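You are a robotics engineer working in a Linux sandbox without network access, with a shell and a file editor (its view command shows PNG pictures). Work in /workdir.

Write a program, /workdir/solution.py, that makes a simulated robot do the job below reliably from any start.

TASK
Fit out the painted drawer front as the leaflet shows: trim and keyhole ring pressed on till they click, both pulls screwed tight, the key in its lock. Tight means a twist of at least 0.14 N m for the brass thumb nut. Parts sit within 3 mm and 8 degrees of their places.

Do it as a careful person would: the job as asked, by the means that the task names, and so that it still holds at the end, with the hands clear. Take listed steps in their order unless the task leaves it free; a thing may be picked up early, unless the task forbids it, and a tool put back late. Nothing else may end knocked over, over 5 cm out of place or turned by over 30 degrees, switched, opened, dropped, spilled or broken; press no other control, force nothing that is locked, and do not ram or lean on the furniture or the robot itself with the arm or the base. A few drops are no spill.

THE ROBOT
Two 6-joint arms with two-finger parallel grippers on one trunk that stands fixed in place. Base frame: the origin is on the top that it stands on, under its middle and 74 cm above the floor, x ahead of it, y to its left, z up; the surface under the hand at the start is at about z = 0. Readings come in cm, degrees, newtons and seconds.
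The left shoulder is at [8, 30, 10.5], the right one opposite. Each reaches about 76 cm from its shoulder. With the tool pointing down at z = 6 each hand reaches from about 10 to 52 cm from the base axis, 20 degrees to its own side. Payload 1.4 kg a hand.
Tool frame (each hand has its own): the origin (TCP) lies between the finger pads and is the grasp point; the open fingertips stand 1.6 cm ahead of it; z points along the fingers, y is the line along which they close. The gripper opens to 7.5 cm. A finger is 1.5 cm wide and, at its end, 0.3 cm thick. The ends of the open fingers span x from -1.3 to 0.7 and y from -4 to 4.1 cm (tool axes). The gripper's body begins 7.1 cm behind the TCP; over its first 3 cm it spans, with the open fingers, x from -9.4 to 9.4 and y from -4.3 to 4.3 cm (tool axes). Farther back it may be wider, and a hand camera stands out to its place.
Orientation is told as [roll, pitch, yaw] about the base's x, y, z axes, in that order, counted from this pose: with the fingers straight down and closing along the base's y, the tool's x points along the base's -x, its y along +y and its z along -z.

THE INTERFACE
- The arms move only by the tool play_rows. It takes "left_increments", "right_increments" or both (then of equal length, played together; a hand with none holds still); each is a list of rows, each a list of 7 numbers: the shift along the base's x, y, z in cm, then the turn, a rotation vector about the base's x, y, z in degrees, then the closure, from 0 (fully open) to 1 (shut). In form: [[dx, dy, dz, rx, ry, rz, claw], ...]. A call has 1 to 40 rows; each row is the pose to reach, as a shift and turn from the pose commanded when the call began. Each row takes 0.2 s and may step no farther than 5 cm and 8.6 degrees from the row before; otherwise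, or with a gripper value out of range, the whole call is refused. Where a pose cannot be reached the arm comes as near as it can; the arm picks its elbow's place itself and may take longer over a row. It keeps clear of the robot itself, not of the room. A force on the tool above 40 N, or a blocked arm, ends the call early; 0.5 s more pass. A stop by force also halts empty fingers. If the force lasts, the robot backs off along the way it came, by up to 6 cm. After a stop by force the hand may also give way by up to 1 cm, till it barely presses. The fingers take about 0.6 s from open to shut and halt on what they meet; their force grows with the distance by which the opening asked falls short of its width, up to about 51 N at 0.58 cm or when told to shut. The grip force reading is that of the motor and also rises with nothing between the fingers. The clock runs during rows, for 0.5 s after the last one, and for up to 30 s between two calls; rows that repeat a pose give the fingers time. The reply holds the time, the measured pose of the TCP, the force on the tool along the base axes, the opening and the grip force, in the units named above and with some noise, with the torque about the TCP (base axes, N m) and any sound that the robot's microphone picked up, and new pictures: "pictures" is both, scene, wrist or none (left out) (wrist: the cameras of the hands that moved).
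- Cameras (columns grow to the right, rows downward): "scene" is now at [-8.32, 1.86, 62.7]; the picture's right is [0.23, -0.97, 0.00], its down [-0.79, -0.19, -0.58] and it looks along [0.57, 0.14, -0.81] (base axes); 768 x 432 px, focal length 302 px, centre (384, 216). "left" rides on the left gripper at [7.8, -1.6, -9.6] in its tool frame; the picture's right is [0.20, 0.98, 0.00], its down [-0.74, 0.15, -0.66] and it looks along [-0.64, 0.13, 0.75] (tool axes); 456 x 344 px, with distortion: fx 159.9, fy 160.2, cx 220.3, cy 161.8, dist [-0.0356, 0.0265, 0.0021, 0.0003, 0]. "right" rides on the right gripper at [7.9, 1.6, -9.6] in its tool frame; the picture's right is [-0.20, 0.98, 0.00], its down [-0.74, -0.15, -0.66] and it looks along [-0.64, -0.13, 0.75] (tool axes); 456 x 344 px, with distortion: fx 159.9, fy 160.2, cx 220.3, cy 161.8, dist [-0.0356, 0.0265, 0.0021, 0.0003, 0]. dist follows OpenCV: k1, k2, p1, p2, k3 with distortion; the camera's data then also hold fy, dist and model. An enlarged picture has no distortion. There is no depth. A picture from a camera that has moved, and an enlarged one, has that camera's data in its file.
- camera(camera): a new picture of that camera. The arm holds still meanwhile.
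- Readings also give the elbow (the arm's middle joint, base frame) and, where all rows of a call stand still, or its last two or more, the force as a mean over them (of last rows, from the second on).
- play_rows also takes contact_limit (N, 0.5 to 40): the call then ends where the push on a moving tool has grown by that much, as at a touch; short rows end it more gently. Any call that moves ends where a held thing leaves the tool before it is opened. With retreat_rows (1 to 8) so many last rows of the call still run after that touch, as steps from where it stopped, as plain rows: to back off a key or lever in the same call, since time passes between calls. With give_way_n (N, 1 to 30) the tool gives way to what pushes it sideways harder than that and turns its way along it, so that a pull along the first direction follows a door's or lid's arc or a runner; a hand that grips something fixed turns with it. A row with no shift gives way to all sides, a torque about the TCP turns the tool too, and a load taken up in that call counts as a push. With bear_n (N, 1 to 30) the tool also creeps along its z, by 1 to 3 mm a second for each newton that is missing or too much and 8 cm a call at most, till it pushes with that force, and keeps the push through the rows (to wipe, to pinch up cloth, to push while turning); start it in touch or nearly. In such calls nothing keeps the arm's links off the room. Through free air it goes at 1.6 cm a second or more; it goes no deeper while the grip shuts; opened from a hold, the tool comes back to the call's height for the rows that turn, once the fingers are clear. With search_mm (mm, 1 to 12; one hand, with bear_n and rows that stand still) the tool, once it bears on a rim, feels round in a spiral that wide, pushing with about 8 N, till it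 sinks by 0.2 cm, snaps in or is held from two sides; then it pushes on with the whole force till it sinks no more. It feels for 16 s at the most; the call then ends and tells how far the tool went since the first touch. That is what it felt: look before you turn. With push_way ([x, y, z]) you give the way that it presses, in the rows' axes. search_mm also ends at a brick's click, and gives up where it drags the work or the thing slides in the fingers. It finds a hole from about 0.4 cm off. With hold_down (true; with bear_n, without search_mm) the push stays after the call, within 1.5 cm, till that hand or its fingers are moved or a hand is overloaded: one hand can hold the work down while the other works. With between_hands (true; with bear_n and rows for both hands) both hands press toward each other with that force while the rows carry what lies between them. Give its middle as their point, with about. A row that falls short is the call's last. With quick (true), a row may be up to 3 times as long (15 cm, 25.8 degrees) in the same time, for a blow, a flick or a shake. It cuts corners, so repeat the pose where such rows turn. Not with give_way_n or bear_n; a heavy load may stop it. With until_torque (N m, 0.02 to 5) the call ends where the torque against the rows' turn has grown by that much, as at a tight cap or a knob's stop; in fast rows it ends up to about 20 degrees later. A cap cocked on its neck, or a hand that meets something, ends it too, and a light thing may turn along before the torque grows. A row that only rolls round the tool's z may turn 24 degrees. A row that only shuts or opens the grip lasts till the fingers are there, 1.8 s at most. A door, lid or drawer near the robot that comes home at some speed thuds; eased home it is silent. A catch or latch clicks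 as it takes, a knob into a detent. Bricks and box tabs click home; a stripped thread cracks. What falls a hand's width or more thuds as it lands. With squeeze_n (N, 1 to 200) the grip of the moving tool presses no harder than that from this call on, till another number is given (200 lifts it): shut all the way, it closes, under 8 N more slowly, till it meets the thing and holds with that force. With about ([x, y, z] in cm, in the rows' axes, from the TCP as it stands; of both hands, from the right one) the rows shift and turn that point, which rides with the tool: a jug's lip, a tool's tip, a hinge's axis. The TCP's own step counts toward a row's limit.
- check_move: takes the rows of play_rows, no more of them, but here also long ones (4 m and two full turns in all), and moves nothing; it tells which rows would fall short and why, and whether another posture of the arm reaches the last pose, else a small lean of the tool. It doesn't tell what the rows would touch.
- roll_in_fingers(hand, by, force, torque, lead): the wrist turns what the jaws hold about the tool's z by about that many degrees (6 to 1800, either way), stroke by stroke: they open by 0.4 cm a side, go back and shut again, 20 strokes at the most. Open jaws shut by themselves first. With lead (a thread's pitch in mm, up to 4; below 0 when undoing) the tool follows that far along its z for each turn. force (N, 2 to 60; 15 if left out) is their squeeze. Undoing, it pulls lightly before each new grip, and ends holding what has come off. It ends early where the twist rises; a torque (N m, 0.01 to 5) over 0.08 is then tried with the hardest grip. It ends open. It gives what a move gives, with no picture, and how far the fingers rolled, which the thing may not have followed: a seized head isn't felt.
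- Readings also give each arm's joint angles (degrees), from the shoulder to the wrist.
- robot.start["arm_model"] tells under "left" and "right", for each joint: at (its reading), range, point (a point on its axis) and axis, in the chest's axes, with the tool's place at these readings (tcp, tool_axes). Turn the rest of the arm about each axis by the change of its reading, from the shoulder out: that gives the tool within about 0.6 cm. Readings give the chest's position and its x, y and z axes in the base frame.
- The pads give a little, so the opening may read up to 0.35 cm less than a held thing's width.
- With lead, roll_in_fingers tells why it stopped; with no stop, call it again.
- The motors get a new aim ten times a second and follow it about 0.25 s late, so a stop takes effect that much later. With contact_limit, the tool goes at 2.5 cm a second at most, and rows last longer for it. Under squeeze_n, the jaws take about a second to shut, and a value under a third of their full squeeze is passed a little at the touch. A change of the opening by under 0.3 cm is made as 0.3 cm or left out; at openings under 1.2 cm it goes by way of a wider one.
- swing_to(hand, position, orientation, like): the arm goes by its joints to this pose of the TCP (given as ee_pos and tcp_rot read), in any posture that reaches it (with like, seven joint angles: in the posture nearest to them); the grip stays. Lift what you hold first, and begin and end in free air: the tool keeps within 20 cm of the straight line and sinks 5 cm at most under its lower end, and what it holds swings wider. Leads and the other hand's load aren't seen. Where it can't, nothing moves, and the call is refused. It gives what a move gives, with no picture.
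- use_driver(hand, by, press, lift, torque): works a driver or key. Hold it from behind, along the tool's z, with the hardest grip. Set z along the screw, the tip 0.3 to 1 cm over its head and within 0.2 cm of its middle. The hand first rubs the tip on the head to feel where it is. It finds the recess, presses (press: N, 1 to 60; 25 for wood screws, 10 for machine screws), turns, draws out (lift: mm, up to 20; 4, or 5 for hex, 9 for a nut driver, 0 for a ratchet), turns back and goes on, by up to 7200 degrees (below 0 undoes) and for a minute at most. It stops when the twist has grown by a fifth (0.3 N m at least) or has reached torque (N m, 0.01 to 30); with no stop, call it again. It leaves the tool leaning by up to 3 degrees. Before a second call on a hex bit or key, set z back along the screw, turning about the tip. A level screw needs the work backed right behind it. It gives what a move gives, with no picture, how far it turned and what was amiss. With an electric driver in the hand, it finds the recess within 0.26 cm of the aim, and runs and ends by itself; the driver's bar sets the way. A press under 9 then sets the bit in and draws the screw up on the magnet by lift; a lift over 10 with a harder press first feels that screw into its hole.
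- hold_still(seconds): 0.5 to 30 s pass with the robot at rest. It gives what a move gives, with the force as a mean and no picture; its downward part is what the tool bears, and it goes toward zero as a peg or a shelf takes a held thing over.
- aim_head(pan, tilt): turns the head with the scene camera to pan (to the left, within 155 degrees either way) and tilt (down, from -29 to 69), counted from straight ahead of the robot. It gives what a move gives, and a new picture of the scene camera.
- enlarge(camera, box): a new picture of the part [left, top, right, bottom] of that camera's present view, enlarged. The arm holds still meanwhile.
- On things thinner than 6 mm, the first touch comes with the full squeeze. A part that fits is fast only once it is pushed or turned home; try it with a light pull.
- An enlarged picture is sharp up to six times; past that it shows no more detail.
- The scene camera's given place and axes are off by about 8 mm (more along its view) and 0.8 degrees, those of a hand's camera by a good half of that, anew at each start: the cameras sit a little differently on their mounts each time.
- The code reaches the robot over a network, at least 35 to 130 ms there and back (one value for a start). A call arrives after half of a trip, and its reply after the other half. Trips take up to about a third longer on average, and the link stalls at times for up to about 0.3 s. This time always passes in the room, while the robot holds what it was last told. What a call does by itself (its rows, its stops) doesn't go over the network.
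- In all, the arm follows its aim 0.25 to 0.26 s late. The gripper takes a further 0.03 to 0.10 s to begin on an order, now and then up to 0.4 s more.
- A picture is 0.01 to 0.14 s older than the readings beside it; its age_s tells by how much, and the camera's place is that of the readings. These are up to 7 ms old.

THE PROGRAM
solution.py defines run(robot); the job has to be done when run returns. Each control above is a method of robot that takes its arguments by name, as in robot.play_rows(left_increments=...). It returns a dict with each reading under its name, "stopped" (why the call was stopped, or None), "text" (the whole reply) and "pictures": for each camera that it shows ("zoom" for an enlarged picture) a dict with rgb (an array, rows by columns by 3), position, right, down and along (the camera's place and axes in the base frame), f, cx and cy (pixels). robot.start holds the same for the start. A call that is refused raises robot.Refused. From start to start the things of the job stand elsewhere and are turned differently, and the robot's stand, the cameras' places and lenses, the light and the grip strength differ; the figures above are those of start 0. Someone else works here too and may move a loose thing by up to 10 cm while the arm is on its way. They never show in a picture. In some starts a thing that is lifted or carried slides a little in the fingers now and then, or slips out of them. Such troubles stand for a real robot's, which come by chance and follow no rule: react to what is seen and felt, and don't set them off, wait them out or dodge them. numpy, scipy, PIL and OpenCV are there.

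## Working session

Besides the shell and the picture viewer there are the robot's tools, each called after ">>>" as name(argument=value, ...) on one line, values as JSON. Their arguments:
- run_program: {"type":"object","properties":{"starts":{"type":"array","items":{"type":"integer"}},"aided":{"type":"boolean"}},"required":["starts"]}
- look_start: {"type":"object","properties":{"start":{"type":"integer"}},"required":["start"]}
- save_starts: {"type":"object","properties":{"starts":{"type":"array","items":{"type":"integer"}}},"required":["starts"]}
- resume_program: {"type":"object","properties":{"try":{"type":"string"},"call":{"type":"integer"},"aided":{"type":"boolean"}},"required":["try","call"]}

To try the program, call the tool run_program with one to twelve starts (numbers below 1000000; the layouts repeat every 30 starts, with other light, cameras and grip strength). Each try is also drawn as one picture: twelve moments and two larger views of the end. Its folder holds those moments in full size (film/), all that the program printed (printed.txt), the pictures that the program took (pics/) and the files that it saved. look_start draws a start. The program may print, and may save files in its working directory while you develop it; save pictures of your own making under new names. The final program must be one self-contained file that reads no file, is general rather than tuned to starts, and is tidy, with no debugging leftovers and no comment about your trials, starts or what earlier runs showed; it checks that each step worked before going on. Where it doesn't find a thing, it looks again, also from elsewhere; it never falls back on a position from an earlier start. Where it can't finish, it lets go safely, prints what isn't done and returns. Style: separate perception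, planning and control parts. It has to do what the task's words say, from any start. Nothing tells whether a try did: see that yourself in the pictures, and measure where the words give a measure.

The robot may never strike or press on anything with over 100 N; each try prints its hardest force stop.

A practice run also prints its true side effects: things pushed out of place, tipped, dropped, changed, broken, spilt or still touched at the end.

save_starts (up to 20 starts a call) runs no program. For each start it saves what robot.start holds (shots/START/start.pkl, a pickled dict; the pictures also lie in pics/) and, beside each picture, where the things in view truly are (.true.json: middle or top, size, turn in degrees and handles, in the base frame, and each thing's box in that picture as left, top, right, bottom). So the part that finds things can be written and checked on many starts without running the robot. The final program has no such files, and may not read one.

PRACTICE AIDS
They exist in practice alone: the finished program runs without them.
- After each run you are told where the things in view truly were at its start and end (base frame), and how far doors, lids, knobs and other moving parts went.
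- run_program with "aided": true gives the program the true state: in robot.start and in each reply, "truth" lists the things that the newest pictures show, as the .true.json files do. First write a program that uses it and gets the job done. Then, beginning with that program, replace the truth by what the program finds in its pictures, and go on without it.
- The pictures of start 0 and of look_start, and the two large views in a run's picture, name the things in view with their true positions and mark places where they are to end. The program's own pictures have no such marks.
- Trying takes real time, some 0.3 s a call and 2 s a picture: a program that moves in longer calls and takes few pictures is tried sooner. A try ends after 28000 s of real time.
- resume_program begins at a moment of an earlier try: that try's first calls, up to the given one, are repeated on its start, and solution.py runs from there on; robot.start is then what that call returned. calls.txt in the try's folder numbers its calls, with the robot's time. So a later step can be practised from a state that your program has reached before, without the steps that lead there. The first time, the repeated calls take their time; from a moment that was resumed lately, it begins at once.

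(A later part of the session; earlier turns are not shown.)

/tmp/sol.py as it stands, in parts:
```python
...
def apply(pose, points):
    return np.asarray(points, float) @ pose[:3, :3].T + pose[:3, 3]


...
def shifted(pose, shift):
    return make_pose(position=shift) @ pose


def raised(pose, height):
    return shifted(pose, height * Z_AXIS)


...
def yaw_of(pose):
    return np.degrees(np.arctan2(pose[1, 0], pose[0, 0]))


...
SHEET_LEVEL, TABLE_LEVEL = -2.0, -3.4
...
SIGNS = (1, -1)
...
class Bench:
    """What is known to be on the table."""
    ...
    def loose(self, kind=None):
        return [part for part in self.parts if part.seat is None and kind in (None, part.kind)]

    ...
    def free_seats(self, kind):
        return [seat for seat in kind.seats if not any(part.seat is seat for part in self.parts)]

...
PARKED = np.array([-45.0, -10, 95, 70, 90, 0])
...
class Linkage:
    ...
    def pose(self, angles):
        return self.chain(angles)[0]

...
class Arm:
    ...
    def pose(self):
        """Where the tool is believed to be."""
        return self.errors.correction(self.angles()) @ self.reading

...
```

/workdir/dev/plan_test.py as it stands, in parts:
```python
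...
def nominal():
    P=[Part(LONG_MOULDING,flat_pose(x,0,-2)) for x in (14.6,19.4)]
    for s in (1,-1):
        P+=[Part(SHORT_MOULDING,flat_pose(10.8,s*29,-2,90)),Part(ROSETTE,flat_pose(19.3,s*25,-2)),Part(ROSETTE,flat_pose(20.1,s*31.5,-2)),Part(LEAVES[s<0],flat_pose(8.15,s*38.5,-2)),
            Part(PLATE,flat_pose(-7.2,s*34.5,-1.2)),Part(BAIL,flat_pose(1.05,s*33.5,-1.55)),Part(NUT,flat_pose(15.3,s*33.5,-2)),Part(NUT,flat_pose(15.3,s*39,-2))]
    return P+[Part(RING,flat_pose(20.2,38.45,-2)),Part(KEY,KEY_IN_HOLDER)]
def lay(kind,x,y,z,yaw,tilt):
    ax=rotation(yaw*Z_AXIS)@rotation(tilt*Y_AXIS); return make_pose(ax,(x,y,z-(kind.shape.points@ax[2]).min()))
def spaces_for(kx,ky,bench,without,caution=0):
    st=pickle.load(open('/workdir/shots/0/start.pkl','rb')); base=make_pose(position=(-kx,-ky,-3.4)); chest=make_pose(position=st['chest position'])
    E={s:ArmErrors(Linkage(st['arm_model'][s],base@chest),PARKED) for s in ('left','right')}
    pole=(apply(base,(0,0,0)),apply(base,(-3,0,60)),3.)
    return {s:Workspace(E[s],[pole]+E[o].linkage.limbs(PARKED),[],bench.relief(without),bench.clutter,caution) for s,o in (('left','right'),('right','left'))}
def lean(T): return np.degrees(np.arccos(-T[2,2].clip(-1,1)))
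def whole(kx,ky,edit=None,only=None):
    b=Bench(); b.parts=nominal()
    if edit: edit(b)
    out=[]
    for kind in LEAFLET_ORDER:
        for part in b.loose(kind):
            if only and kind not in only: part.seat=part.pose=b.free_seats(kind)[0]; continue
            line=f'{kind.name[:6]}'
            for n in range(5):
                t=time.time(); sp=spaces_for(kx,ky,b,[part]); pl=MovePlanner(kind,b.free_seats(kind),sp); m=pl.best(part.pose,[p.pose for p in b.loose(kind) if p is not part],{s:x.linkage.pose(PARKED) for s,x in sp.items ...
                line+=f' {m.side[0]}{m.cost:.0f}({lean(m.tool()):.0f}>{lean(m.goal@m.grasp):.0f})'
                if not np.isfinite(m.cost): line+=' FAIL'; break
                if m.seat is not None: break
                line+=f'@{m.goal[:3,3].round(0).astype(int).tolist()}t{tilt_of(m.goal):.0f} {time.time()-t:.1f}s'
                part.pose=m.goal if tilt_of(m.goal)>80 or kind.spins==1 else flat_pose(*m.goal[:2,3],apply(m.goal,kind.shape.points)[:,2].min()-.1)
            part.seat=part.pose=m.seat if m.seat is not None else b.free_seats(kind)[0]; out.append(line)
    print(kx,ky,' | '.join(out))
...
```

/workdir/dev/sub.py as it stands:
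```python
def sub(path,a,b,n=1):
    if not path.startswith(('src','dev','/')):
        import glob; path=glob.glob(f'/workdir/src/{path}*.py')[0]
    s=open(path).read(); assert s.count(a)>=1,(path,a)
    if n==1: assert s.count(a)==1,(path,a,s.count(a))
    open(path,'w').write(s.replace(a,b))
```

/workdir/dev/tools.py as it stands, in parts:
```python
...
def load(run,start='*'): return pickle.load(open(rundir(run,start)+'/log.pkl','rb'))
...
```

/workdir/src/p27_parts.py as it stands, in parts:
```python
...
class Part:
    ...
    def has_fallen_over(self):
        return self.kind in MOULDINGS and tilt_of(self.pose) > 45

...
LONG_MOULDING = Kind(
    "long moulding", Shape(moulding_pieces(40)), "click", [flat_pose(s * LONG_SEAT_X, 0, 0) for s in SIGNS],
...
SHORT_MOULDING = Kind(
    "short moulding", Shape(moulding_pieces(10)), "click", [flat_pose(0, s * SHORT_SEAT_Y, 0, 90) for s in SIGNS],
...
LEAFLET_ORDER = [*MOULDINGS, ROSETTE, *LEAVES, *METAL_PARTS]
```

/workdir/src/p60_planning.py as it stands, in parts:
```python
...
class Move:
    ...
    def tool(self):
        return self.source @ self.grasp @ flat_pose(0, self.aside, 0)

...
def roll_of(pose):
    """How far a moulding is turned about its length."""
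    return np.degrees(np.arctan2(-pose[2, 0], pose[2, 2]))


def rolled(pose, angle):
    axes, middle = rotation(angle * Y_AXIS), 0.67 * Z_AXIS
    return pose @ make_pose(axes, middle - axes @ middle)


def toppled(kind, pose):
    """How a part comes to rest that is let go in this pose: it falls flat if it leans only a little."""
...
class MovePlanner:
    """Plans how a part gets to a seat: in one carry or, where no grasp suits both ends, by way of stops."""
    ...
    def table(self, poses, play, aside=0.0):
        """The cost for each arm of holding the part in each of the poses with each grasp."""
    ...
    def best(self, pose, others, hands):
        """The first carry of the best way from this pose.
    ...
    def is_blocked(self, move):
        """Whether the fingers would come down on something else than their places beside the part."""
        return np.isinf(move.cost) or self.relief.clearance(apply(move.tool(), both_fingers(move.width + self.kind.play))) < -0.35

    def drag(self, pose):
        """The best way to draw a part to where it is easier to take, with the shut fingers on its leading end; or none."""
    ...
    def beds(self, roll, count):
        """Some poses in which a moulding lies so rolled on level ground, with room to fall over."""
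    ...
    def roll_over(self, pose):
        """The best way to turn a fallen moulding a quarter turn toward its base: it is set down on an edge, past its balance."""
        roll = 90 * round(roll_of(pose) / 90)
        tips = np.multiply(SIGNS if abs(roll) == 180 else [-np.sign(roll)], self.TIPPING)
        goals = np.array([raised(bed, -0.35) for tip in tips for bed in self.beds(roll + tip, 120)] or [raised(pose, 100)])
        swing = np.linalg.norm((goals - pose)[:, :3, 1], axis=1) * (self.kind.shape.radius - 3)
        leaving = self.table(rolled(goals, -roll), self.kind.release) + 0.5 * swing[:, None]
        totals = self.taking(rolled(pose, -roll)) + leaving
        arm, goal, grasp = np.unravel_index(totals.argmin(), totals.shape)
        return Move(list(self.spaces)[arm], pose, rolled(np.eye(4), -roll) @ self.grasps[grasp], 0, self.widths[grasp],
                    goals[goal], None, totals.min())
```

```bash
cd /workdir && cat src/p27*.py src/p28*.py
```

```text
@dataclass(eq=False)
class Kind:
    """A kind of part. Its frame has its origin under it and z up, as it sits on the board."""
    name: str
    shape: Shape
    fixing: str            # "click", "lay", "screw" or "insert"
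    seats: list            # its places on the board
    holes: list            # where it goes over its pegs, studs or barrel
    entry: float           # the height above its seat at which it first meets them
    symmetry: int          # how many turns about z leave it looking the same
    pinches: list          # (middle of the pads, the tool's turns about z, width, cost); turn 0 closes along y
    floor: float = 0.25    # fingertips that come from above stay over this
    play: float = 1.4      # the fingers come opened this much wider than it is
    release: float = 0.8   # and leave it opened this much wider
    drop: float = 0.0      # it is let go this high above its seat
    rests: tuple = (0,)    # the tilts about y at which it may be found
    rolls: tuple = (0,)    # and its turns about z when it lies so tilted
    stops: tuple = (0,)    # the tilts at which it may be put down for a new grasp
    rights: float = 0.0    # let go at this tilt, it still falls back on its base
    sight: float = 0.0     # the camera sees its lower end from this many degrees off its axis
    bites: tuple = ((0, 0), (-0.36, 5))    # (how much farther the fingers may reach than the pinch says, cost)

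    @property
    def spins(self):
        """The turns about z that stand in for further pinches of a round part."""
        return self.symmetry if self.symmetry > 2 else 1

    def hole_offsets(self, pose, seat):
        """How far the holes of a part in this pose are from their places on the seat."""
        holes = at_height(self.holes, 0)
        return apply(pose, holes) - apply(nearest_turn(seat, self.symmetry, pose), holes)

    def is_on(self, pose, seat):
        """Whether a part in this pose has gone onto the pegs, studs or barrel of the seat."""
        offsets = self.hole_offsets(pose, seat)
        highest = {"lay": 0.35, "screw": self.entry + 0.2}.get(self.fixing, self.entry - 0.2)
        aside, turn = np.linalg.norm(offsets[:, :2], axis=1).max(), step_between(pose, nearest_turn(seat, self.symmetry, pose))[5]
        placed = aside < 0.6 and abs(turn) < 7 if self.fixing == "insert" else aside < 0.35
        return placed and tilt_of(pose) < 10 and offsets[:, 2].max() < highest


LEAST_QUALITY, SURE_QUALITY = 0.3, 0.72


@dataclass(eq=False)
class Part:
    kind: Kind
    pose: np.ndarray
    quality: float = 0.5   # how well a picture has shown it to lie so
    evidence: float = 1.0  # how much of that picture it explains
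    seat: np.ndarray = None

    def is_sure(self):
        """A tilted part looks much alike at other tilts, so it takes a better match to be sure of it."""
        return self.quality > (SURE_QUALITY if tilt_of(self.pose) < 15 else 0.9)

    def has_fallen_over(self):
        return self.kind in MOULDINGS and tilt_of(self.pose) > 45

    def outline(self):
        return apply(self.pose, self.kind.shape.skin)

    def middle(self):
        return apply(self.pose, (self.kind.shape.low + self.kind.shape.high) / 2)


def across(width, z, places=(0,), pegs=np.inf):
    """Pinches across a long part, the dearer the farther they are from its middle."""
    return [((0, y, z), (90, -90), width, 0.4 * abs(y) + 6 * (y / pegs) ** 2) for y in places]


def mirrored(y):
    return [(0, s * y) for s in SIGNS]


PULL_Y = sum(STUD_YS) / 2
NUT_SEAT_Z = PLATE_THICKNESS + EYE_THICKNESS
LONG_MOULDING = Kind(
    "long moulding", Shape(moulding_pieces(40)), "click", [flat_pose(s * LONG_SEAT_X, 0, 0) for s in SIGNS],
    mirrored(LONG_PEG), PEG_HEIGHT, 2, across(1.56, 0.65, (0, 2, -2, 4, -4, 7, -7), LONG_PEG), rests=(0, 90, 180))
SHORT_MOULDING = Kind(
    "short moulding", Shape(moulding_pieces(10)), "click", [flat_pose(0, s * SHORT_SEAT_Y, 0, 90) for s in SIGNS],
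    mirrored(SHORT_PEG), PEG_HEIGHT, 2, across(1.56, 0.65, (0, 1.5, -1.5, 3, -3), SHORT_PEG), rests=(0, 90, 180))
MOULDINGS = [LONG_MOULDING, SHORT_MOULDING]
ROSETTE = Kind(
    "rosette", Shape(rosette_pieces()), "click",
    [flat_pose(s * LONG_SEAT_X, t * SHORT_SEAT_Y, 0) for s in SIGNS for t in SIGNS],
    [(0, 0)], PEG_HEIGHT, 8, [((0, 0, 0.65), (0, 15, 30), 3.38, 0)], rests=(0, 37, 90, 180), stops=(0, 90, 180), rights=45)
LEAVES = [Kind(
    name, Shape(leaf_pieces(s)), "click", [flat_pose(LEAF_SEAT[0], s * LEAF_SEAT[1], 0)],
    (np.array(LEAF_PEGS) - LEAF_SEAT) * [1, s], PEG_HEIGHT, 1, [((0, 0, 0.65), (s * 22, s * 22 + 180), 3.7, 0)])
    for name, s in (("left leaf", 1), ("right leaf", -1))]
RING = Kind(
    "keyhole ring", Shape(washer(1.3, 0.62, 0.9, "brass", "brass_face")), "click", [flat_pose(*BARREL, 0)],
    [(0, 0)], BARREL_HEIGHT, 24, [((0, 0, 0.6), (0,), 2.58, 0)], floor=0.2,
    rests=(0, 45, 90), stops=(0, 90), rights=45)
PLATE = Kind(
    "back plate", Shape(plate_pieces()), "lay", [flat_pose(STUD_X, s * PULL_Y, 0) for s in SIGNS],
    mirrored(EYE_SPACING), STUD_HEIGHT, 2, across(3.8, 0.2), floor=-0.3, play=0.9, drop=0.55)
BAIL = Kind(
    "bail", Shape(bail_pieces()), "lay", [flat_pose(STUD_X, s * PULL_Y, PLATE_THICKNESS) for s in SIGNS],
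    mirrored(EYE_SPACING), STUD_HEIGHT - PLATE_THICKNESS, 1, [((-4.3, 0, 0.3), (90, -90), 1.54, 0)], floor=-0.15, drop=0.15)
NUT = Kind(
    "thumb nut", Shape(nut_pieces()), "screw", [flat_pose(STUD_X, s * y, NUT_SEAT_Z) for s in SIGNS for y in STUD_YS],
    [(0, 0)], STUD_HEIGHT - NUT_SEAT_Z, 24, [((0, 0, 0.6), (0,), 2.2, 0)], floor=0.2, drop=0.55,
    rests=(0, 90, 120), stops=(0, 90, 120), rights=30)
KEY = Kind(
    "key", Shape(key_pieces()), "insert", [flat_pose(*BARREL, BARREL_HEIGHT - LOCK_DEPTH)], [(0, 0)], LOCK_DEPTH, 2,
    across(0.45, KEY_BOW) + [((x, 0, KEY_BOW), (0, 180), 2.4, 8) for x in (0.3, -0.3)],
    release=2.4, rests=(90, 75), rolls=(0, 25, -25, 55, -55, 90), stops=(90,), sight=26, bites=((0.7, 0), (0, 5), (-0.36, 8)))
KEY_IN_HOLDER, BESIDE_HOLDER = flat_pose(*KEY_HOLDER, SHEET_LEVEL), np.array([-3.8, 10.5, 0.1])
KEY_SOCKETS = [KEY_IN_HOLDER, *KEY.seats]
METAL_PARTS = [RING, PLATE, BAIL, NUT, KEY]
LEAFLET_ORDER = [*MOULDINGS, ROSETTE, *LEAVES, *METAL_PARTS]


class Relief:
    """The heights of things that stand on the table, on a grid."""
    CELL, CORNER, CELLS = 0.15, np.array([-36.0, -66.0]), (560, 880)

    def __init__(self, pieces=()):
        self.heights = np.full(self.CELLS, TABLE_LEVEL, np.float32)
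        for piece in sorted(pieces, key=lambda piece: piece.points[:, 2].max()):
            cells = (((piece.points[:, :2] - self.CORNER) / self.CELL - 0.5)[:, ::-1] * 16).astype(np.int32)
            outline = cv2.convexHull(cells) if piece.normal is None else cells
            cv2.fillPoly(self.heights, [outline], float(piece.points[:, 2].max()), shift=4)
        self.widened = {}

    @classmethod
    def places(cls):
        """The middle of each cell, on the table."""
        grid = (np.stack(np.indices(cls.CELLS, np.float32), axis=-1) + 0.5) * cls.CELL + cls.CORNER
        return np.dstack([grid, np.full(cls.CELLS, TABLE_LEVEL)])

    @classmethod
    def brush(cls, radius):
        size = 2 * int(round(radius / cls.CELL)) + 1
        return cv2.getStructuringElement(cv2.MORPH_ELLIPSE, (size, size))

    def height(self, points, margin=0.0):
        """The greatest height within the margin round each point; with a margin below zero, the least."""
        if margin not in self.widened:
            self.widened[margin] = (cv2.dilate if margin > 0 else cv2.erode)(self.heights, self.brush(abs(margin)))
        rows, columns = (np.clip(((points[..., axis] - self.CORNER[axis]) / self.CELL).astype(int), 0, self.CELLS[axis] - 1)
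                         for axis in range(2))
        return self.widened[margin][rows, columns]

    def clearance(self, points, margin=0.0):
        """How far the lowest point of each set of points stays above things."""
        return (points[..., 2] - self.height(points, margin)).min(axis=-1)

    def unsunk(self, shape, pose):
        """The pose, raised where it has been measured a little too low."""
        depth = -self.clearance(apply(pose, shape.skin), -0.3)
        return raised(pose, depth * (0 < depth < 0.45))

    def landings(self, shape, pose, way):
        """The poses, along the way through the given one, in which the shape comes to lie on something."""
        way = way / -way[2]
        poses = np.array([shifted(pose, way * depth) for depth in np.arange(-6, 6, 0.2)])
        rooms = self.clearance(carry_points(poses, shape.skin), -0.15)
        touches = np.flatnonzero((rooms[:-1] > 0) & (rooms[1:] <= 0))
        return [shifted(poses[index], way * min(rooms[index], 0.2)) for index in touches]

    def flat_spots(self, radius):
        """Places on and in front of the sheet where a disc of that radius would lie flat."""
        spots = np.array(list(itertools.product(np.arange(-18, 20), np.arange(-40, 41))))
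        disc = np.vstack([circle(r, count=int(10 * r) + 1) for r in np.arange(radius, 0, -0.6)])
        heights = self.height(spots[:, None] + disc, 0.45)
        return np.c_[spots, heights[:, 0]][np.ptp(heights, axis=1) < 0.05]


class Bench:
    """What is known to be on the table."""

    def __init__(self):
        self.parts, self.refuted, self.made = [], [], {}
        self.leaflet, self.clutter = [], Relief()
        self.expect_key()

    def expect_key(self):
        """The key is hard to make out from afar, so it is looked for in its holder."""
        if not any(part.kind is KEY for part in self.parts):
            self.parts.append(Part(KEY, KEY_IN_HOLDER, 1.0))

    def loose(self, kind=None):
        return [part for part in self.parts if part.seat is None and kind in (None, part.kind)]

    def fitted(self):
        return [part for part in self.parts if part.seat is not None]

    def free_seats(self, kind):
        return [seat for seat in kind.seats if not any(part.seat is seat for part in self.parts)]

    def seats_under(self, part):
        return [seat for seat in self.free_seats(part.kind) if part.kind.is_on(part.pose, seat)]

    def knows_all(self, quality=0.0):
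        """Whether as many loose parts have been seen, and that well, as the board has free seats for."""
        return sum(part.quality > quality for part in self.loose()) == sum(len(self.free_seats(kind)) for kind in LEAFLET_ORDER)

    def forget(self, part):
        self.parts = [other for other in self.parts if other is not part]

    def refute(self, part):
        """Forgets a part that hasn't been where or as it was seen, and distrusts its place."""
        self.forget(part)
        self.refuted.append(part.middle())

    def doubts(self, part):
        return sum(np.linalg.norm(place - part.middle()) < 2 for place in self.refuted)

    def revise(self, things, outdated):
        """Takes in newly seen things, each a list of the parts that it may be, the likeliest first.

        Each thing becomes one part at most, and of each kind no more are kept than the board has seats for.
        """
        things = things + [[part] for part in self.loose() if part not in outdated]
        options = []
        for index, thing in enumerate(things):
            options += [(part.quality * (part.evidence / thing[0].evidence) ** 2 * 0.8 ** self.doubts(part), index, part)
                        for part in thing]
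        chosen = {}
        for merit, index, part in sorted(options, key=lambda option: -option[0]):
            room = len(self.free_seats(part.kind)) - sum(other.kind is part.kind for other in chosen.values())
            if index not in chosen and room > 0 and merit > LEAST_QUALITY:
                chosen[index] = part
        self.parts = self.fitted() + list(chosen.values())

    def remembered(self, make, parts):
        key = (make, len(self.leaflet), *((part.kind.name, part.pose.tobytes(), part.seat is None) for part in parts))
        if key not in self.made:
            pieces = KIT.pieces + self.leaflet
            for part in parts:
                pieces += moved(part.kind.shape.pieces, part.pose, 0 if part.seat is None else 0.3)
            self.made = dict([*self.made.items()][-3:] + [(key, make(pieces))])
        return self.made[key]

    def scenery(self, without=()):
        """The kit and the parts as one shape, in which the edges of loose parts don't count."""
        return self.remembered(Shape, [part for part in self.parts if part not in without])

    def relief(self, without=()):
        return self.remembered(Relief, [part for part in self.parts if part not in without])
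```

```bash
cd /workdir/dev && cat > roll_test.py <<'E'
from plan_test import *
def case(kx,ky,kind,x,y,z,yaw,tilt,done):
    b=Bench(); b.parts=nominal()
    mine=[p for p in b.parts if p.kind is kind]
    for k in LEAFLET_ORDER[:LEAFLET_ORDER.index(kind)]:
        for p in b.loose(k): p.seat=p.pose=b.free_seats(k)[0]
    if done: mine[0].seat=mine[0].pose=b.free_seats(kind)[0]
    part=mine[1]; part.pose=lay(kind,x,y,z,yaw,tilt)
    line=f'{kx},{ky} {kind.name[:5]} ({x},{y}) yaw{yaw} t{tilt}:'
    for n in range(5):
        t=time.time(); sp=spaces_for(kx,ky,b,[part]); pl=MovePlanner(kind,b.free_seats(kind),sp)
        m=pl.roll_over(part.pose) if part.has_fallen_over() else pl.best(part.pose,[],{s:x.linkage.pose(PARKED) for s,x in sp.items()})
        if pl.is_blocked(m):
            d=pl.drag(rolled(part.pose,-roll_of(part.pose)*part.has_fallen_over())); line+=f' blocked({m.cost:.0f})'
            if d is None: line+=' nodrag'; break
            line+=f' drag{d.cost:.0f}'; part.pose=shifted(part.pose,(d.goal-d.source)[:3,3]); continue
        line+=f' {m.side[0]}{m.cost:.0f}({lean(m.tool()):.0f}>{lean(m.goal@m.grasp):.0f})'
        if not np.isfinite(m.cost): line+=' FAIL'; break
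        if m.seat is not None: break
        part.pose=toppled(kind,m.goal)
        line+=f'@{m.goal[:3,3].round(0).astype(int).tolist()}y{yaw_of(m.goal):.0f}r{roll_of(m.goal):.0f}>{roll_of(part.pose):.0f} z{apply(part.pose,kind.shape.points)[:,2].min():.2f} {time.time()-t:.1f}s'
    print(line)
print(SHEET_LEVEL,TABLE_LEVEL)
for kx,ky in ((29.2,2),(29.2,22),(24.2,12)):
    for tilt in (90,-90,180):
        case(kx,ky,SHORT_MOULDING,5.6,27,-2,70,tilt,0)
        case(kx,ky,LONG_MOULDING,4.1,0,0,5,tilt,1)
    case(kx,ky,LONG_MOULDING,-12,0,TABLE_LEVEL,5,90,1)
    case(kx,ky,LONG_MOULDING,14.6,0,-2,0,90,0)
    case(kx,ky,LONG_MOULDING,19.4,0,-2,0,180,1)
E
time python3 roll_test.py
```

```text
-2.0 -3.4
29.2,2 short (5.6,27) yaw70 t90: l79(8>56)@[-1, -11, 0]y0r34>-0 z-0.35 0.5s r8(0>0)
29.2,2 long  (4.1,0) yaw5 t90: l79(0>56)@[-7, 0, 0]y0r34>-0 z-0.35 0.5s l8(0>0)
29.2,2 short (5.6,27) yaw70 t-90: l81(8>56)@[16, -3, -2]y60r-34>0 z-2.35 0.5s r8(8>8)
29.2,2 long  (4.1,0) yaw5 t-90: blocked(inf) nodrag
29.2,2 short (5.6,27) yaw70 t180: l82(15>57)@[-2, -12, 1]y-150r124>90 z-0.35 0.9s l75(8>56)@[-1, -11, 0]y0r34>-0 z-0.35 0.5s r8(0>0)
29.2,2 long  (4.1,0) yaw5 t180: r75(0>56)@[-8, 4, 1]y180r124>90 z-0.35 0.9s r74(0>56)@[-7, 4, 0]y0r34>-0 z-0.35 0.5s l8(0>0)
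29.2,2 long  (-12,0) yaw5 t90: blocked(123) nodrag
29.2,2 long  (14.6,0) yaw0 t90: l78(8>56)@[-4, -1, 0]y0r34>-0 z-0.35 0.4s l8(0>0)
29.2,2 long  (19.4,0) yaw0 t180: l77(15>57)@[-8, 2, 1]y180r124>90 z-0.35 0.8s r74(0>56)@[-7, 4, 0]y0r34>-0 z-0.35 0.5s l8(0>0)
29.2,22 short (5.6,27) yaw70 t90: l79(8>56)@[-2, -12, 0]y30r34>-0 z-0.35 0.5s l7(0>0)
29.2,22 long  (4.1,0) yaw5 t90: l83(15>57)@[-4, 0, 0]y0r34>-0 z-0.35 0.5s l7(0>0)
29.2,22 short (5.6,27) yaw70 t-90: l78(8>56)@[-2, 19, 0]y150r-34>0 z-0.35 0.4s l6(0>0)
29.2,22 long  (4.1,0) yaw5 t-90: l91(0>56)@[-7, -3, 0]y180r-34>0 z-0.35 0.4s l7(0>0)
29.2,22 short (5.6,27) yaw70 t180: l80(15>57)@[-5, -7, 1]y-0r-124>-90 z-0.35 0.8s blocked(122) drag0 r74(8>56)@[-2, -12, 0]y180r-34>0 z-0.35 0.4s l8(0>0)
29.2,22 long  (4.1,0) yaw5 t180: l76(8>56)@[-8, -4, 1]y180r124>90 z-0.35 0.8s l74(0>56)@[-7, -4, 0]y0r34>-0 z-0.35 0.4s l7(0>0)
29.2,22 long  (-12,0) yaw5 t90: blocked(123) nodrag
29.2,22 long  (14.6,0) yaw0 t90: l78(0>56)@[-7, -4, 0]y0r34>-0 z-0.35 0.3s l7(0>0)
29.2,22 long  (19.4,0) yaw0 t180: l74(0>56)@[-8, -4, 1]y180r124>90 z-0.35 0.8s l74(0>56)@[-7, -4, 0]y0r34>-0 z-0.35 0.4s l7(0>0)
24.2,12 short (5.6,27) yaw70 t90: l79(8>56)@[-2, -12, 0]y30r34>-0 z-0.35 0.4s r8(0>0)
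24.2,12 long  (4.1,0) yaw5 t90: l81(8>56)@[-7, -4, 0]y0r34>-0 z-0.35 0.4s l8(0>0)
24.2,12 short (5.6,27) yaw70 t-90: l81(0>56)@[15, -14, -2]y60r-34>0 z-2.35 0.4s r7(0>0)
24.2,12 long  (4.1,0) yaw5 t-90: l97(15>57)@[-7, -3, 0]y180r-34>0 z-0.35 0.4s l7(0>0)
24.2,12 short (5.6,27) yaw70 t180: l82(15>57)@[-2, -12, 1]y-150r124>90 z-0.35 0.8s l75(0>56)@[-1, -11, 0]y0r34>-0 z-0.35 0.4s r8(0>0)
24.2,12 long  (4.1,0) yaw5 t180: l75(8>56)@[-5, 0, 1]y180r124>90 z-0.35 0.8s l74(0>56)@[-4, 0, 0]y0r34>-0 z-0.35 0.4s l7(0>0)
24.2,12 long  (-12,0) yaw5 t90: blocked(123) nodrag
24.2,12 long  (14.6,0) yaw0 t90: l78(0>56)@[-4, 0, 0]y0r34>-0 z-0.35 0.4s l7(0>0)
24.2,12 long  (19.4,0) yaw0 t180: l74(0>56)@[-5, 0, 1]y180r124>90 z-0.35 0.8s l74(0>56)@[-4, 0, 0]y0r34>-0 z-0.35 0.4s l7(0>0)
real	0m22.364s
user	0m22.247s
sys	0m0.186s
```

```bash
cd /workdir/dev && sed -n 1,75p ../src/p25*.py | grep -v "^$" | head -80; python3 - <<'E'
import pickle
d=pickle.load(open('/workdir/pics/fallen.pkl','rb')) if False else None
E
grep -h "long moulding" ../runs/025_start11/*.txt | tail -5 | cut -c1-260
```

```text
# ======================================================================================
# Models: the kit, its parts and the gripper
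# The kit frame has its origin on the middle of the board's top, x away from the robot, y to its left.
# ======================================================================================
SHEET_LEVEL, TABLE_LEVEL = -2.0, -3.4
SHEET_OUTLINE, BOARD_OUTLINE = rectangle(16.44, 41.93, (5.78, 0)), rectangle(8.95, 23.94)
SIGNS = (1, -1)
LONG_SEAT_X, SHORT_SEAT_Y, LONG_PEG, SHORT_PEG = 7.1, 22.1, 15.0, 3.0
STUD_X, STUD_YS, STUD_HEIGHT = 1.6, (10.3, 16.7), 1.75
BARREL, BARREL_HEIGHT, LOCK_DEPTH = (0.4, 0.0), 0.8, 2.0
PEG_HEIGHT, BEAD_PITCH = 0.69, 0.99
LEAF_SEAT = (0.555, 4.42)
LEAF_PEGS = ((1.3, 4.7), (-1.1, 3.8))
LEAF_OUTLINE = np.c_[
    [3.59, 2.12, 1.89, 0.81, 0.30, -0.59, -1.20, -1.90, -2.41, -3.19,
     -3.49, -2.27, -1.32, -0.80, 0.18, 0.81, 1.49, 2.11, 2.50, 3.00],
    [1.72, 1.54, 2.11, 1.65, 2.12, 1.45, 1.71, 0.85, 0.92, -0.14,
     -1.35, -2.04, -1.65, -2.12, -1.46, -1.72, -0.86, -0.91, 0.04, 0.25]]
PLATE_QUARTER = np.array([(1.4, 0.6), (1.7, 1.42), (1.2, 2.2), (1.68, 3.12), (1.19, 4.0), (1.29, 4.71), (0.58, 5.42)])
PLATE_THICKNESS, EYE_THICKNESS, EYE_SPACING = 0.5, 0.6, 3.2
KEY_BOW, KEY_HOLDER = 4.6, (20.3, -38.5)
LEAFLET_LEAN = 33
def peg(centre):
    return (lathe([(0.3, 0), (0.3, PEG_HEIGHT - 0.11)], "peg", centre, 20)
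            + lathe([(0.3, PEG_HEIGHT - 0.11), (0.2, PEG_HEIGHT)], "peg_top", centre, 20))
def board_pieces():
    pieces = prism(BOARD_OUTLINE, SHEET_LEVEL, 0, "paint", "paint_side", weight=0)[:-1]
    pieces += face(BOARD_OUTLINE, 0, "paint", weight=0.3)
    pegs = []
    for s in SIGNS:
        pieces += face(rectangle(0.63, 19.73, (s * LONG_SEAT_X, 0)), 0, "bare")
        pieces += face(rectangle(4.73, 0.63, (0, s * SHORT_SEAT_Y)), 0, "bare")
        pieces += face((0.87 * LEAF_OUTLINE + [0.5, 4.445]) * [1, s], 0, "bare")
        pegs += [(x, s * y) for x, y in LEAF_PEGS]
        for t in SIGNS:
            pieces += face(circle(1.405, (s * LONG_SEAT_X, t * SHORT_SEAT_Y)), 0, "bare")
            pegs += [(s * LONG_SEAT_X, t * SHORT_SEAT_Y), (s * LONG_SEAT_X, t * LONG_PEG),
                     (s * SHORT_PEG, t * SHORT_SEAT_Y)]
        for y in STUD_YS:
            pieces += lathe([(0.3, 0), (0.3, STUD_HEIGHT - 0.23), (0.2, STUD_HEIGHT)], "steel", (STUD_X, s * y), 20)
    pieces += [piece for centre in pegs for piece in peg(centre)]
    pieces += lathe([(0.584, 0), (0.584, BARREL_HEIGHT)], "barrel", BARREL)
    pieces += face(circle(0.584, BARREL), BARREL_HEIGHT, "bright_steel") + face(circle(0.29, BARREL), BARREL_HEIGHT, "hole")
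    return pieces
def block(half_x, half_y, centre, height, weight=0.0):
    return prism(rectangle(half_x, half_y, centre), SHEET_LEVEL, SHEET_LEVEL + height, "block", "block_side", weight=weight)
def sheet_pieces():
    """The plywood sheet with the jig round the board and the rests of the pulls and the key."""
    pieces = prism(SHEET_OUTLINE, TABLE_LEVEL, SHEET_LEVEL, "sheet", "ply_edge", weight=0)[:-1]
    pieces += face(SHEET_OUTLINE, SHEET_LEVEL, "sheet", weight=0.5)
    for s in SIGNS:
        pieces += block(0.8, 4.29, (1.1, s * 33.5), 0.45, 0.3)
        for t in SIGNS:
            pieces += block(0.65, 2.0, (s * 9.75, t * 22.05), 1.2) + block(2.68, 0.65, (s * 7.73, t * 24.7), 1.2)
            pieces += block(2.08, 0.29, (-7.2, s * 34.5 + t * 2.2), 0.8)
    return pieces + block(1.4, 1.4, KEY_HOLDER, 2.0, 0.5)
def moulding_pieces(length):
    pieces = prism(rectangle(0.785, length / 2 - 0.02), 0, 1.03, "walnut", "walnut_side")
    for y in np.linspace(-1, 1, length) * (length / 2 - 0.595):
        pieces += bead(0.437, 1.14, 0.22, "gold", (0, y))
    return pieces
1674   1473  2929 plan long moulding [-12.33  -0.9   -3.39] y-179 t12 q0.43 left cost 50.1 aside -0.48 take [-12.39   3.48  -1.11] y-86 l18 -> seat [-7.1  0.   0. ] y180 t0 [-7.1   4.41  2.16] y-90 l15 0.4s
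1677   1481  2934   measure loc[ 0.1  -0.04 -0.18 -0.01 -0.66 -0.  ] m0.86 -> long moulding [-12.68  -1.11  -3.41] y179 t25 q0.31 d [-0.35 -0.21 -0.02 -4.08 13.01 -0.66]
1677   1481  2934 SETBACK the long moulding isn't where it was seen
1677   1481  2934 PRINT Setback: the long moulding isn't where it was seen
1872   1688  3146 PRINT Stopped, as no long moulding is to be found. Not fitted: 1 x long moulding, 2 x short moulding, 4 x rosette, 1 x left leaf, 1 x right leaf, 1 x keyhole ring, 2 x back plate, 2 x bail, 4 x thumb nut, 1 x key.
```

```bash
cd /workdir/dev && python3 - <<'E'
from sub import sub
sub('p60','''        tips = np.multiply(SIGNS if abs(roll) == 180 else [-np.sign(roll)], self.TIPPING)
        goals = np.array([raised(bed, -0.35) for tip in tips for bed in self.beds(roll + tip, 120)] or [raised(pose, 100)])
        swing = np.linalg.norm((goals - pose)[:, :3, 1], axis=1) * (self.kind.shape.radius - 3)
        leaving = self.table(rolled(goals, -roll), self.kind.release) + 0.5 * swing[:, None]
''','''        beds = [bed for s in SIGNS for bed in self.beds(roll + s * self.TIPPING, 120)]
        goals = raised(np.array(beds), -0.35) if beds else raised(pose[None], 100)
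        swing = np.linalg.norm((goals - pose)[:, :3, 1], axis=1) * (self.kind.shape.radius - 3)
        further = np.abs([roll_of(goal) for goal in goals])
        leaving = self.table(rolled(goals, -roll), self.kind.release) + (0.5 * swing + further)[:, None]
''')
sub('p60','"""The best way to turn a fallen moulding a quarter turn toward its base: it is set down on an edge, past its balance."""',
 '"""The best way to give a fallen moulding a quarter turn: it is set down on an edge, past its balance."""')
E
sed -i 's/^    case(kx,ky,LONG_MOULDING,-12,0,TABLE_LEVEL,5,90,1)/    for tilt in (90,-90,180): case(kx,ky,LONG_MOULDING,-12.5,-1,TABLE_LEVEL,0,tilt,1); case(kx,ky,LONG_MOULDING,-11.4,-1,TABLE_LEVEL,0,tilt,1)/' roll_test.py; python3 roll_test.py | grep -v short | cut -c1-250
```

```text
-2.0 -3.4
29.2,2 long  (4.1,0) yaw5 t90: l113(0>56)@[-7, 0, 0]y0r34>-0 z-0.35 0.9s l8(0>0)
29.2,2 long  (4.1,0) yaw5 t-90: l220(0>56)@[-7, -4, 1]y180r-146>180 z-0.35 0.9s l202(0>56)@[-8, -4, 1]y180r124>90 z-0.35 0.9s l108(0>56)@[-7, -4, 0]y0r34>-0 z-0.35 0.9s r8(0>0)
29.2,2 long  (4.1,0) yaw5 t180: r199(0>56)@[-8, 4, 1]y180r124>90 z-0.35 0.9s r108(0>56)@[-7, 4, 0]y0r34>-0 z-0.35 0.9s l8(0>0)
29.2,2 long  (-12.5,-1) yaw0 t90: blocked(156) drag0 r107(0>56)@[-7, 4, 0]y0r34>-0 z-0.35 0.9s l8(0>0)
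29.2,2 long  (-11.4,-1) yaw0 t90: blocked(156) drag6 r108(8>56)@[-4, 0, 0]y0r34>-0 z-0.35 0.9s l8(0>0)
29.2,2 long  (-12.5,-1) yaw0 t-90: r220(8>56)@[-7, 4, 1]y180r-146>180 z-0.35 0.9s r202(0>56)@[-8, 4, 1]y180r124>90 z-0.35 0.9s r108(0>56)@[-7, 4, 0]y0r34>-0 z-0.35 0.9s l8(0>0)
29.2,2 long  (-11.4,-1) yaw0 t-90: blocked(268) drag0 r219(0>56)@[-7, 4, 1]y180r-146>180 z-0.35 0.9s r202(0>56)@[-8, 4, 1]y180r124>90 z-0.35 0.9s r108(0>56)@[-7, 4, 0]y0r34>-0 z-0.35 0.9s l8(0>0)
29.2,2 long  (-12.5,-1) yaw0 t180: blocked(246) drag0 r197(0>56)@[-8, 4, 1]y180r124>90 z-0.35 0.9s r108(0>56)@[-7, 4, 0]y0r34>-0 z-0.35 0.9s l8(0>0)
29.2,2 long  (-11.4,-1) yaw0 t180: blocked(246) drag0 r197(0>56)@[-8, 4, 1]y180r124>90 z-0.35 1.0s r108(0>56)@[-7, 4, 0]y0r34>-0 z-0.35 1.0s l8(0>0)
29.2,2 long  (14.6,0) yaw0 t90: l112(8>56)@[-4, -1, 0]y0r34>-0 z-0.35 0.8s l8(0>0)
29.2,2 long  (19.4,0) yaw0 t180: l201(15>57)@[-8, 2, 1]y180r124>90 z-0.35 0.9s r108(0>56)@[-7, 4, 0]y0r34>-0 z-0.35 0.9s l8(0>0)
29.2,22 long  (4.1,0) yaw5 t90: l117(15>57)@[-4, 0, 0]y0r34>-0 z-0.35 0.9s l7(0>0)
29.2,22 long  (4.1,0) yaw5 t-90: l125(0>56)@[-7, -3, 0]y180r-34>0 z-0.35 0.9s l7(0>0)
29.2,22 long  (4.1,0) yaw5 t180: l200(8>56)@[-8, -4, 1]y180r124>90 z-0.35 0.9s l108(0>56)@[-7, -4, 0]y0r34>-0 z-0.35 0.9s l7(0>0)
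29.2,22 long  (-12.5,-1) yaw0 t90: blocked(156) drag0 l107(0>56)@[-7, -4, 0]y0r34>-0 z-0.35 0.8s l7(0>0)
29.2,22 long  (-11.4,-1) yaw0 t90: blocked(156) drag10 r108(8>56)@[-7, -4, 0]y0r34>-0 z-0.35 0.8s l7(0>0)
29.2,22 long  (-12.5,-1) yaw0 t-90: l136(15>57)@[-7, 3, 0]y180r-34>0 z-0.35 0.9s l7(0>0)
29.2,22 long  (-11.4,-1) yaw0 t-90: blocked(183) drag0 l135(15>57)@[-7, 3, 0]y180r-34>0 z-0.35 0.8s l7(0>0)
29.2,22 long  (-12.5,-1) yaw0 t180: blocked(248) drag0 r198(8>56)@[-8, -4, 1]y180r124>90 z-0.35 0.9s l108(0>56)@[-7, -4, 0]y0r34>-0 z-0.35 0.9s l7(0>0)
29.2,22 long  (-11.4,-1) yaw0 t180: blocked(246) drag0 r198(8>56)@[-8, -4, 1]y180r124>90 z-0.35 0.9s l108(0>56)@[-7, -4, 0]y0r34>-0 z-0.35 0.9s l7(0>0)
29.2,22 long  (14.6,0) yaw0 t90: l112(0>56)@[-7, -4, 0]y0r34>-0 z-0.35 0.7s l7(0>0)
29.2,22 long  (19.4,0) yaw0 t180: l198(0>56)@[-8, -4, 1]y180r124>90 z-0.35 0.9s l108(0>56)@[-7, -4, 0]y0r34>-0 z-0.35 0.9s l7(0>0)
24.2,12 long  (4.1,0) yaw5 t90: l115(8>56)@[-7, -4, 0]y0r34>-0 z-0.35 0.9s l8(0>0)
24.2,12 long  (4.1,0) yaw5 t-90: l131(15>57)@[-7, -3, 0]y180r-34>0 z-0.35 0.9s l7(0>0)
24.2,12 long  (4.1,0) yaw5 t180: l199(8>56)@[-5, 0, 1]y180r124>90 z-0.35 0.9s l108(0>56)@[-4, 0, 0]y0r34>-0 z-0.35 0.9s l7(0>0)
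24.2,12 long  (-12.5,-1) yaw0 t90: blocked(156) drag0 r107(0>56)@[-4, 0, 0]y0r34>-0 z-0.35 0.9s l7(0>0)
24.2,12 long  (-11.4,-1) yaw0 t90: blocked(156) drag6 l110(15>57)@[-7, 0, 0]y0r34>-0 z-0.35 0.9s l7(0>0)
24.2,12 long  (-12.5,-1) yaw0 t-90: r220(8>56)@[-7, -4, 1]y180r-146>180 z-0.35 0.9s r202(0>56)@[-5, 0, 1]y180r124>90 z-0.35 0.9s l108(0>56)@[-4, 0, 0]y0r34>-0 z-0.35 0.9s l7(0>0)
24.2,12 long  (-11.4,-1) yaw0 t-90: blocked(268) drag0 r219(0>56)@[-4, 0, 1]y180r-146>180 z-0.35 0.9s l202(0>56)@[-5, 0, 1]y180r124>90 z-0.35 0.9s l108(0>56)@[-4, 0, 0]y0r34>-0 z-0.35 0.8s l7(0>0)
24.2,12 long  (-12.5,-1) yaw0 t180: blocked(246) drag1 r197(0>56)@[-5, 0, 1]y180r124>90 z-0.35 0.9s l108(0>56)@[-4, 0, 0]y0r34>-0 z-0.35 0.8s l7(0>0)
24.2,12 long  (-11.4,-1) yaw0 t180: blocked(246) drag0 r197(0>56)@[-5, 0, 1]y180r124>90 z-0.35 0.9s l108(0>56)@[-4, 0, 0]y0r34>-0 z-0.35 0.9s l7(0>0)
24.2,12 long  (14.6,0) yaw0 t90: l112(0>56)@[-4, 0, 0]y0r34>-0 z-0.35 0.7s l7(0>0)
24.2,12 long  (19.4,0) yaw0 t180: l198(0>56)@[-5, 0, 1]y180r124>90 z-0.35 0.9s l108(0>56)@[-4, 0, 0]y0r34>-0 z-0.35 0.9s l7(0>0)
```

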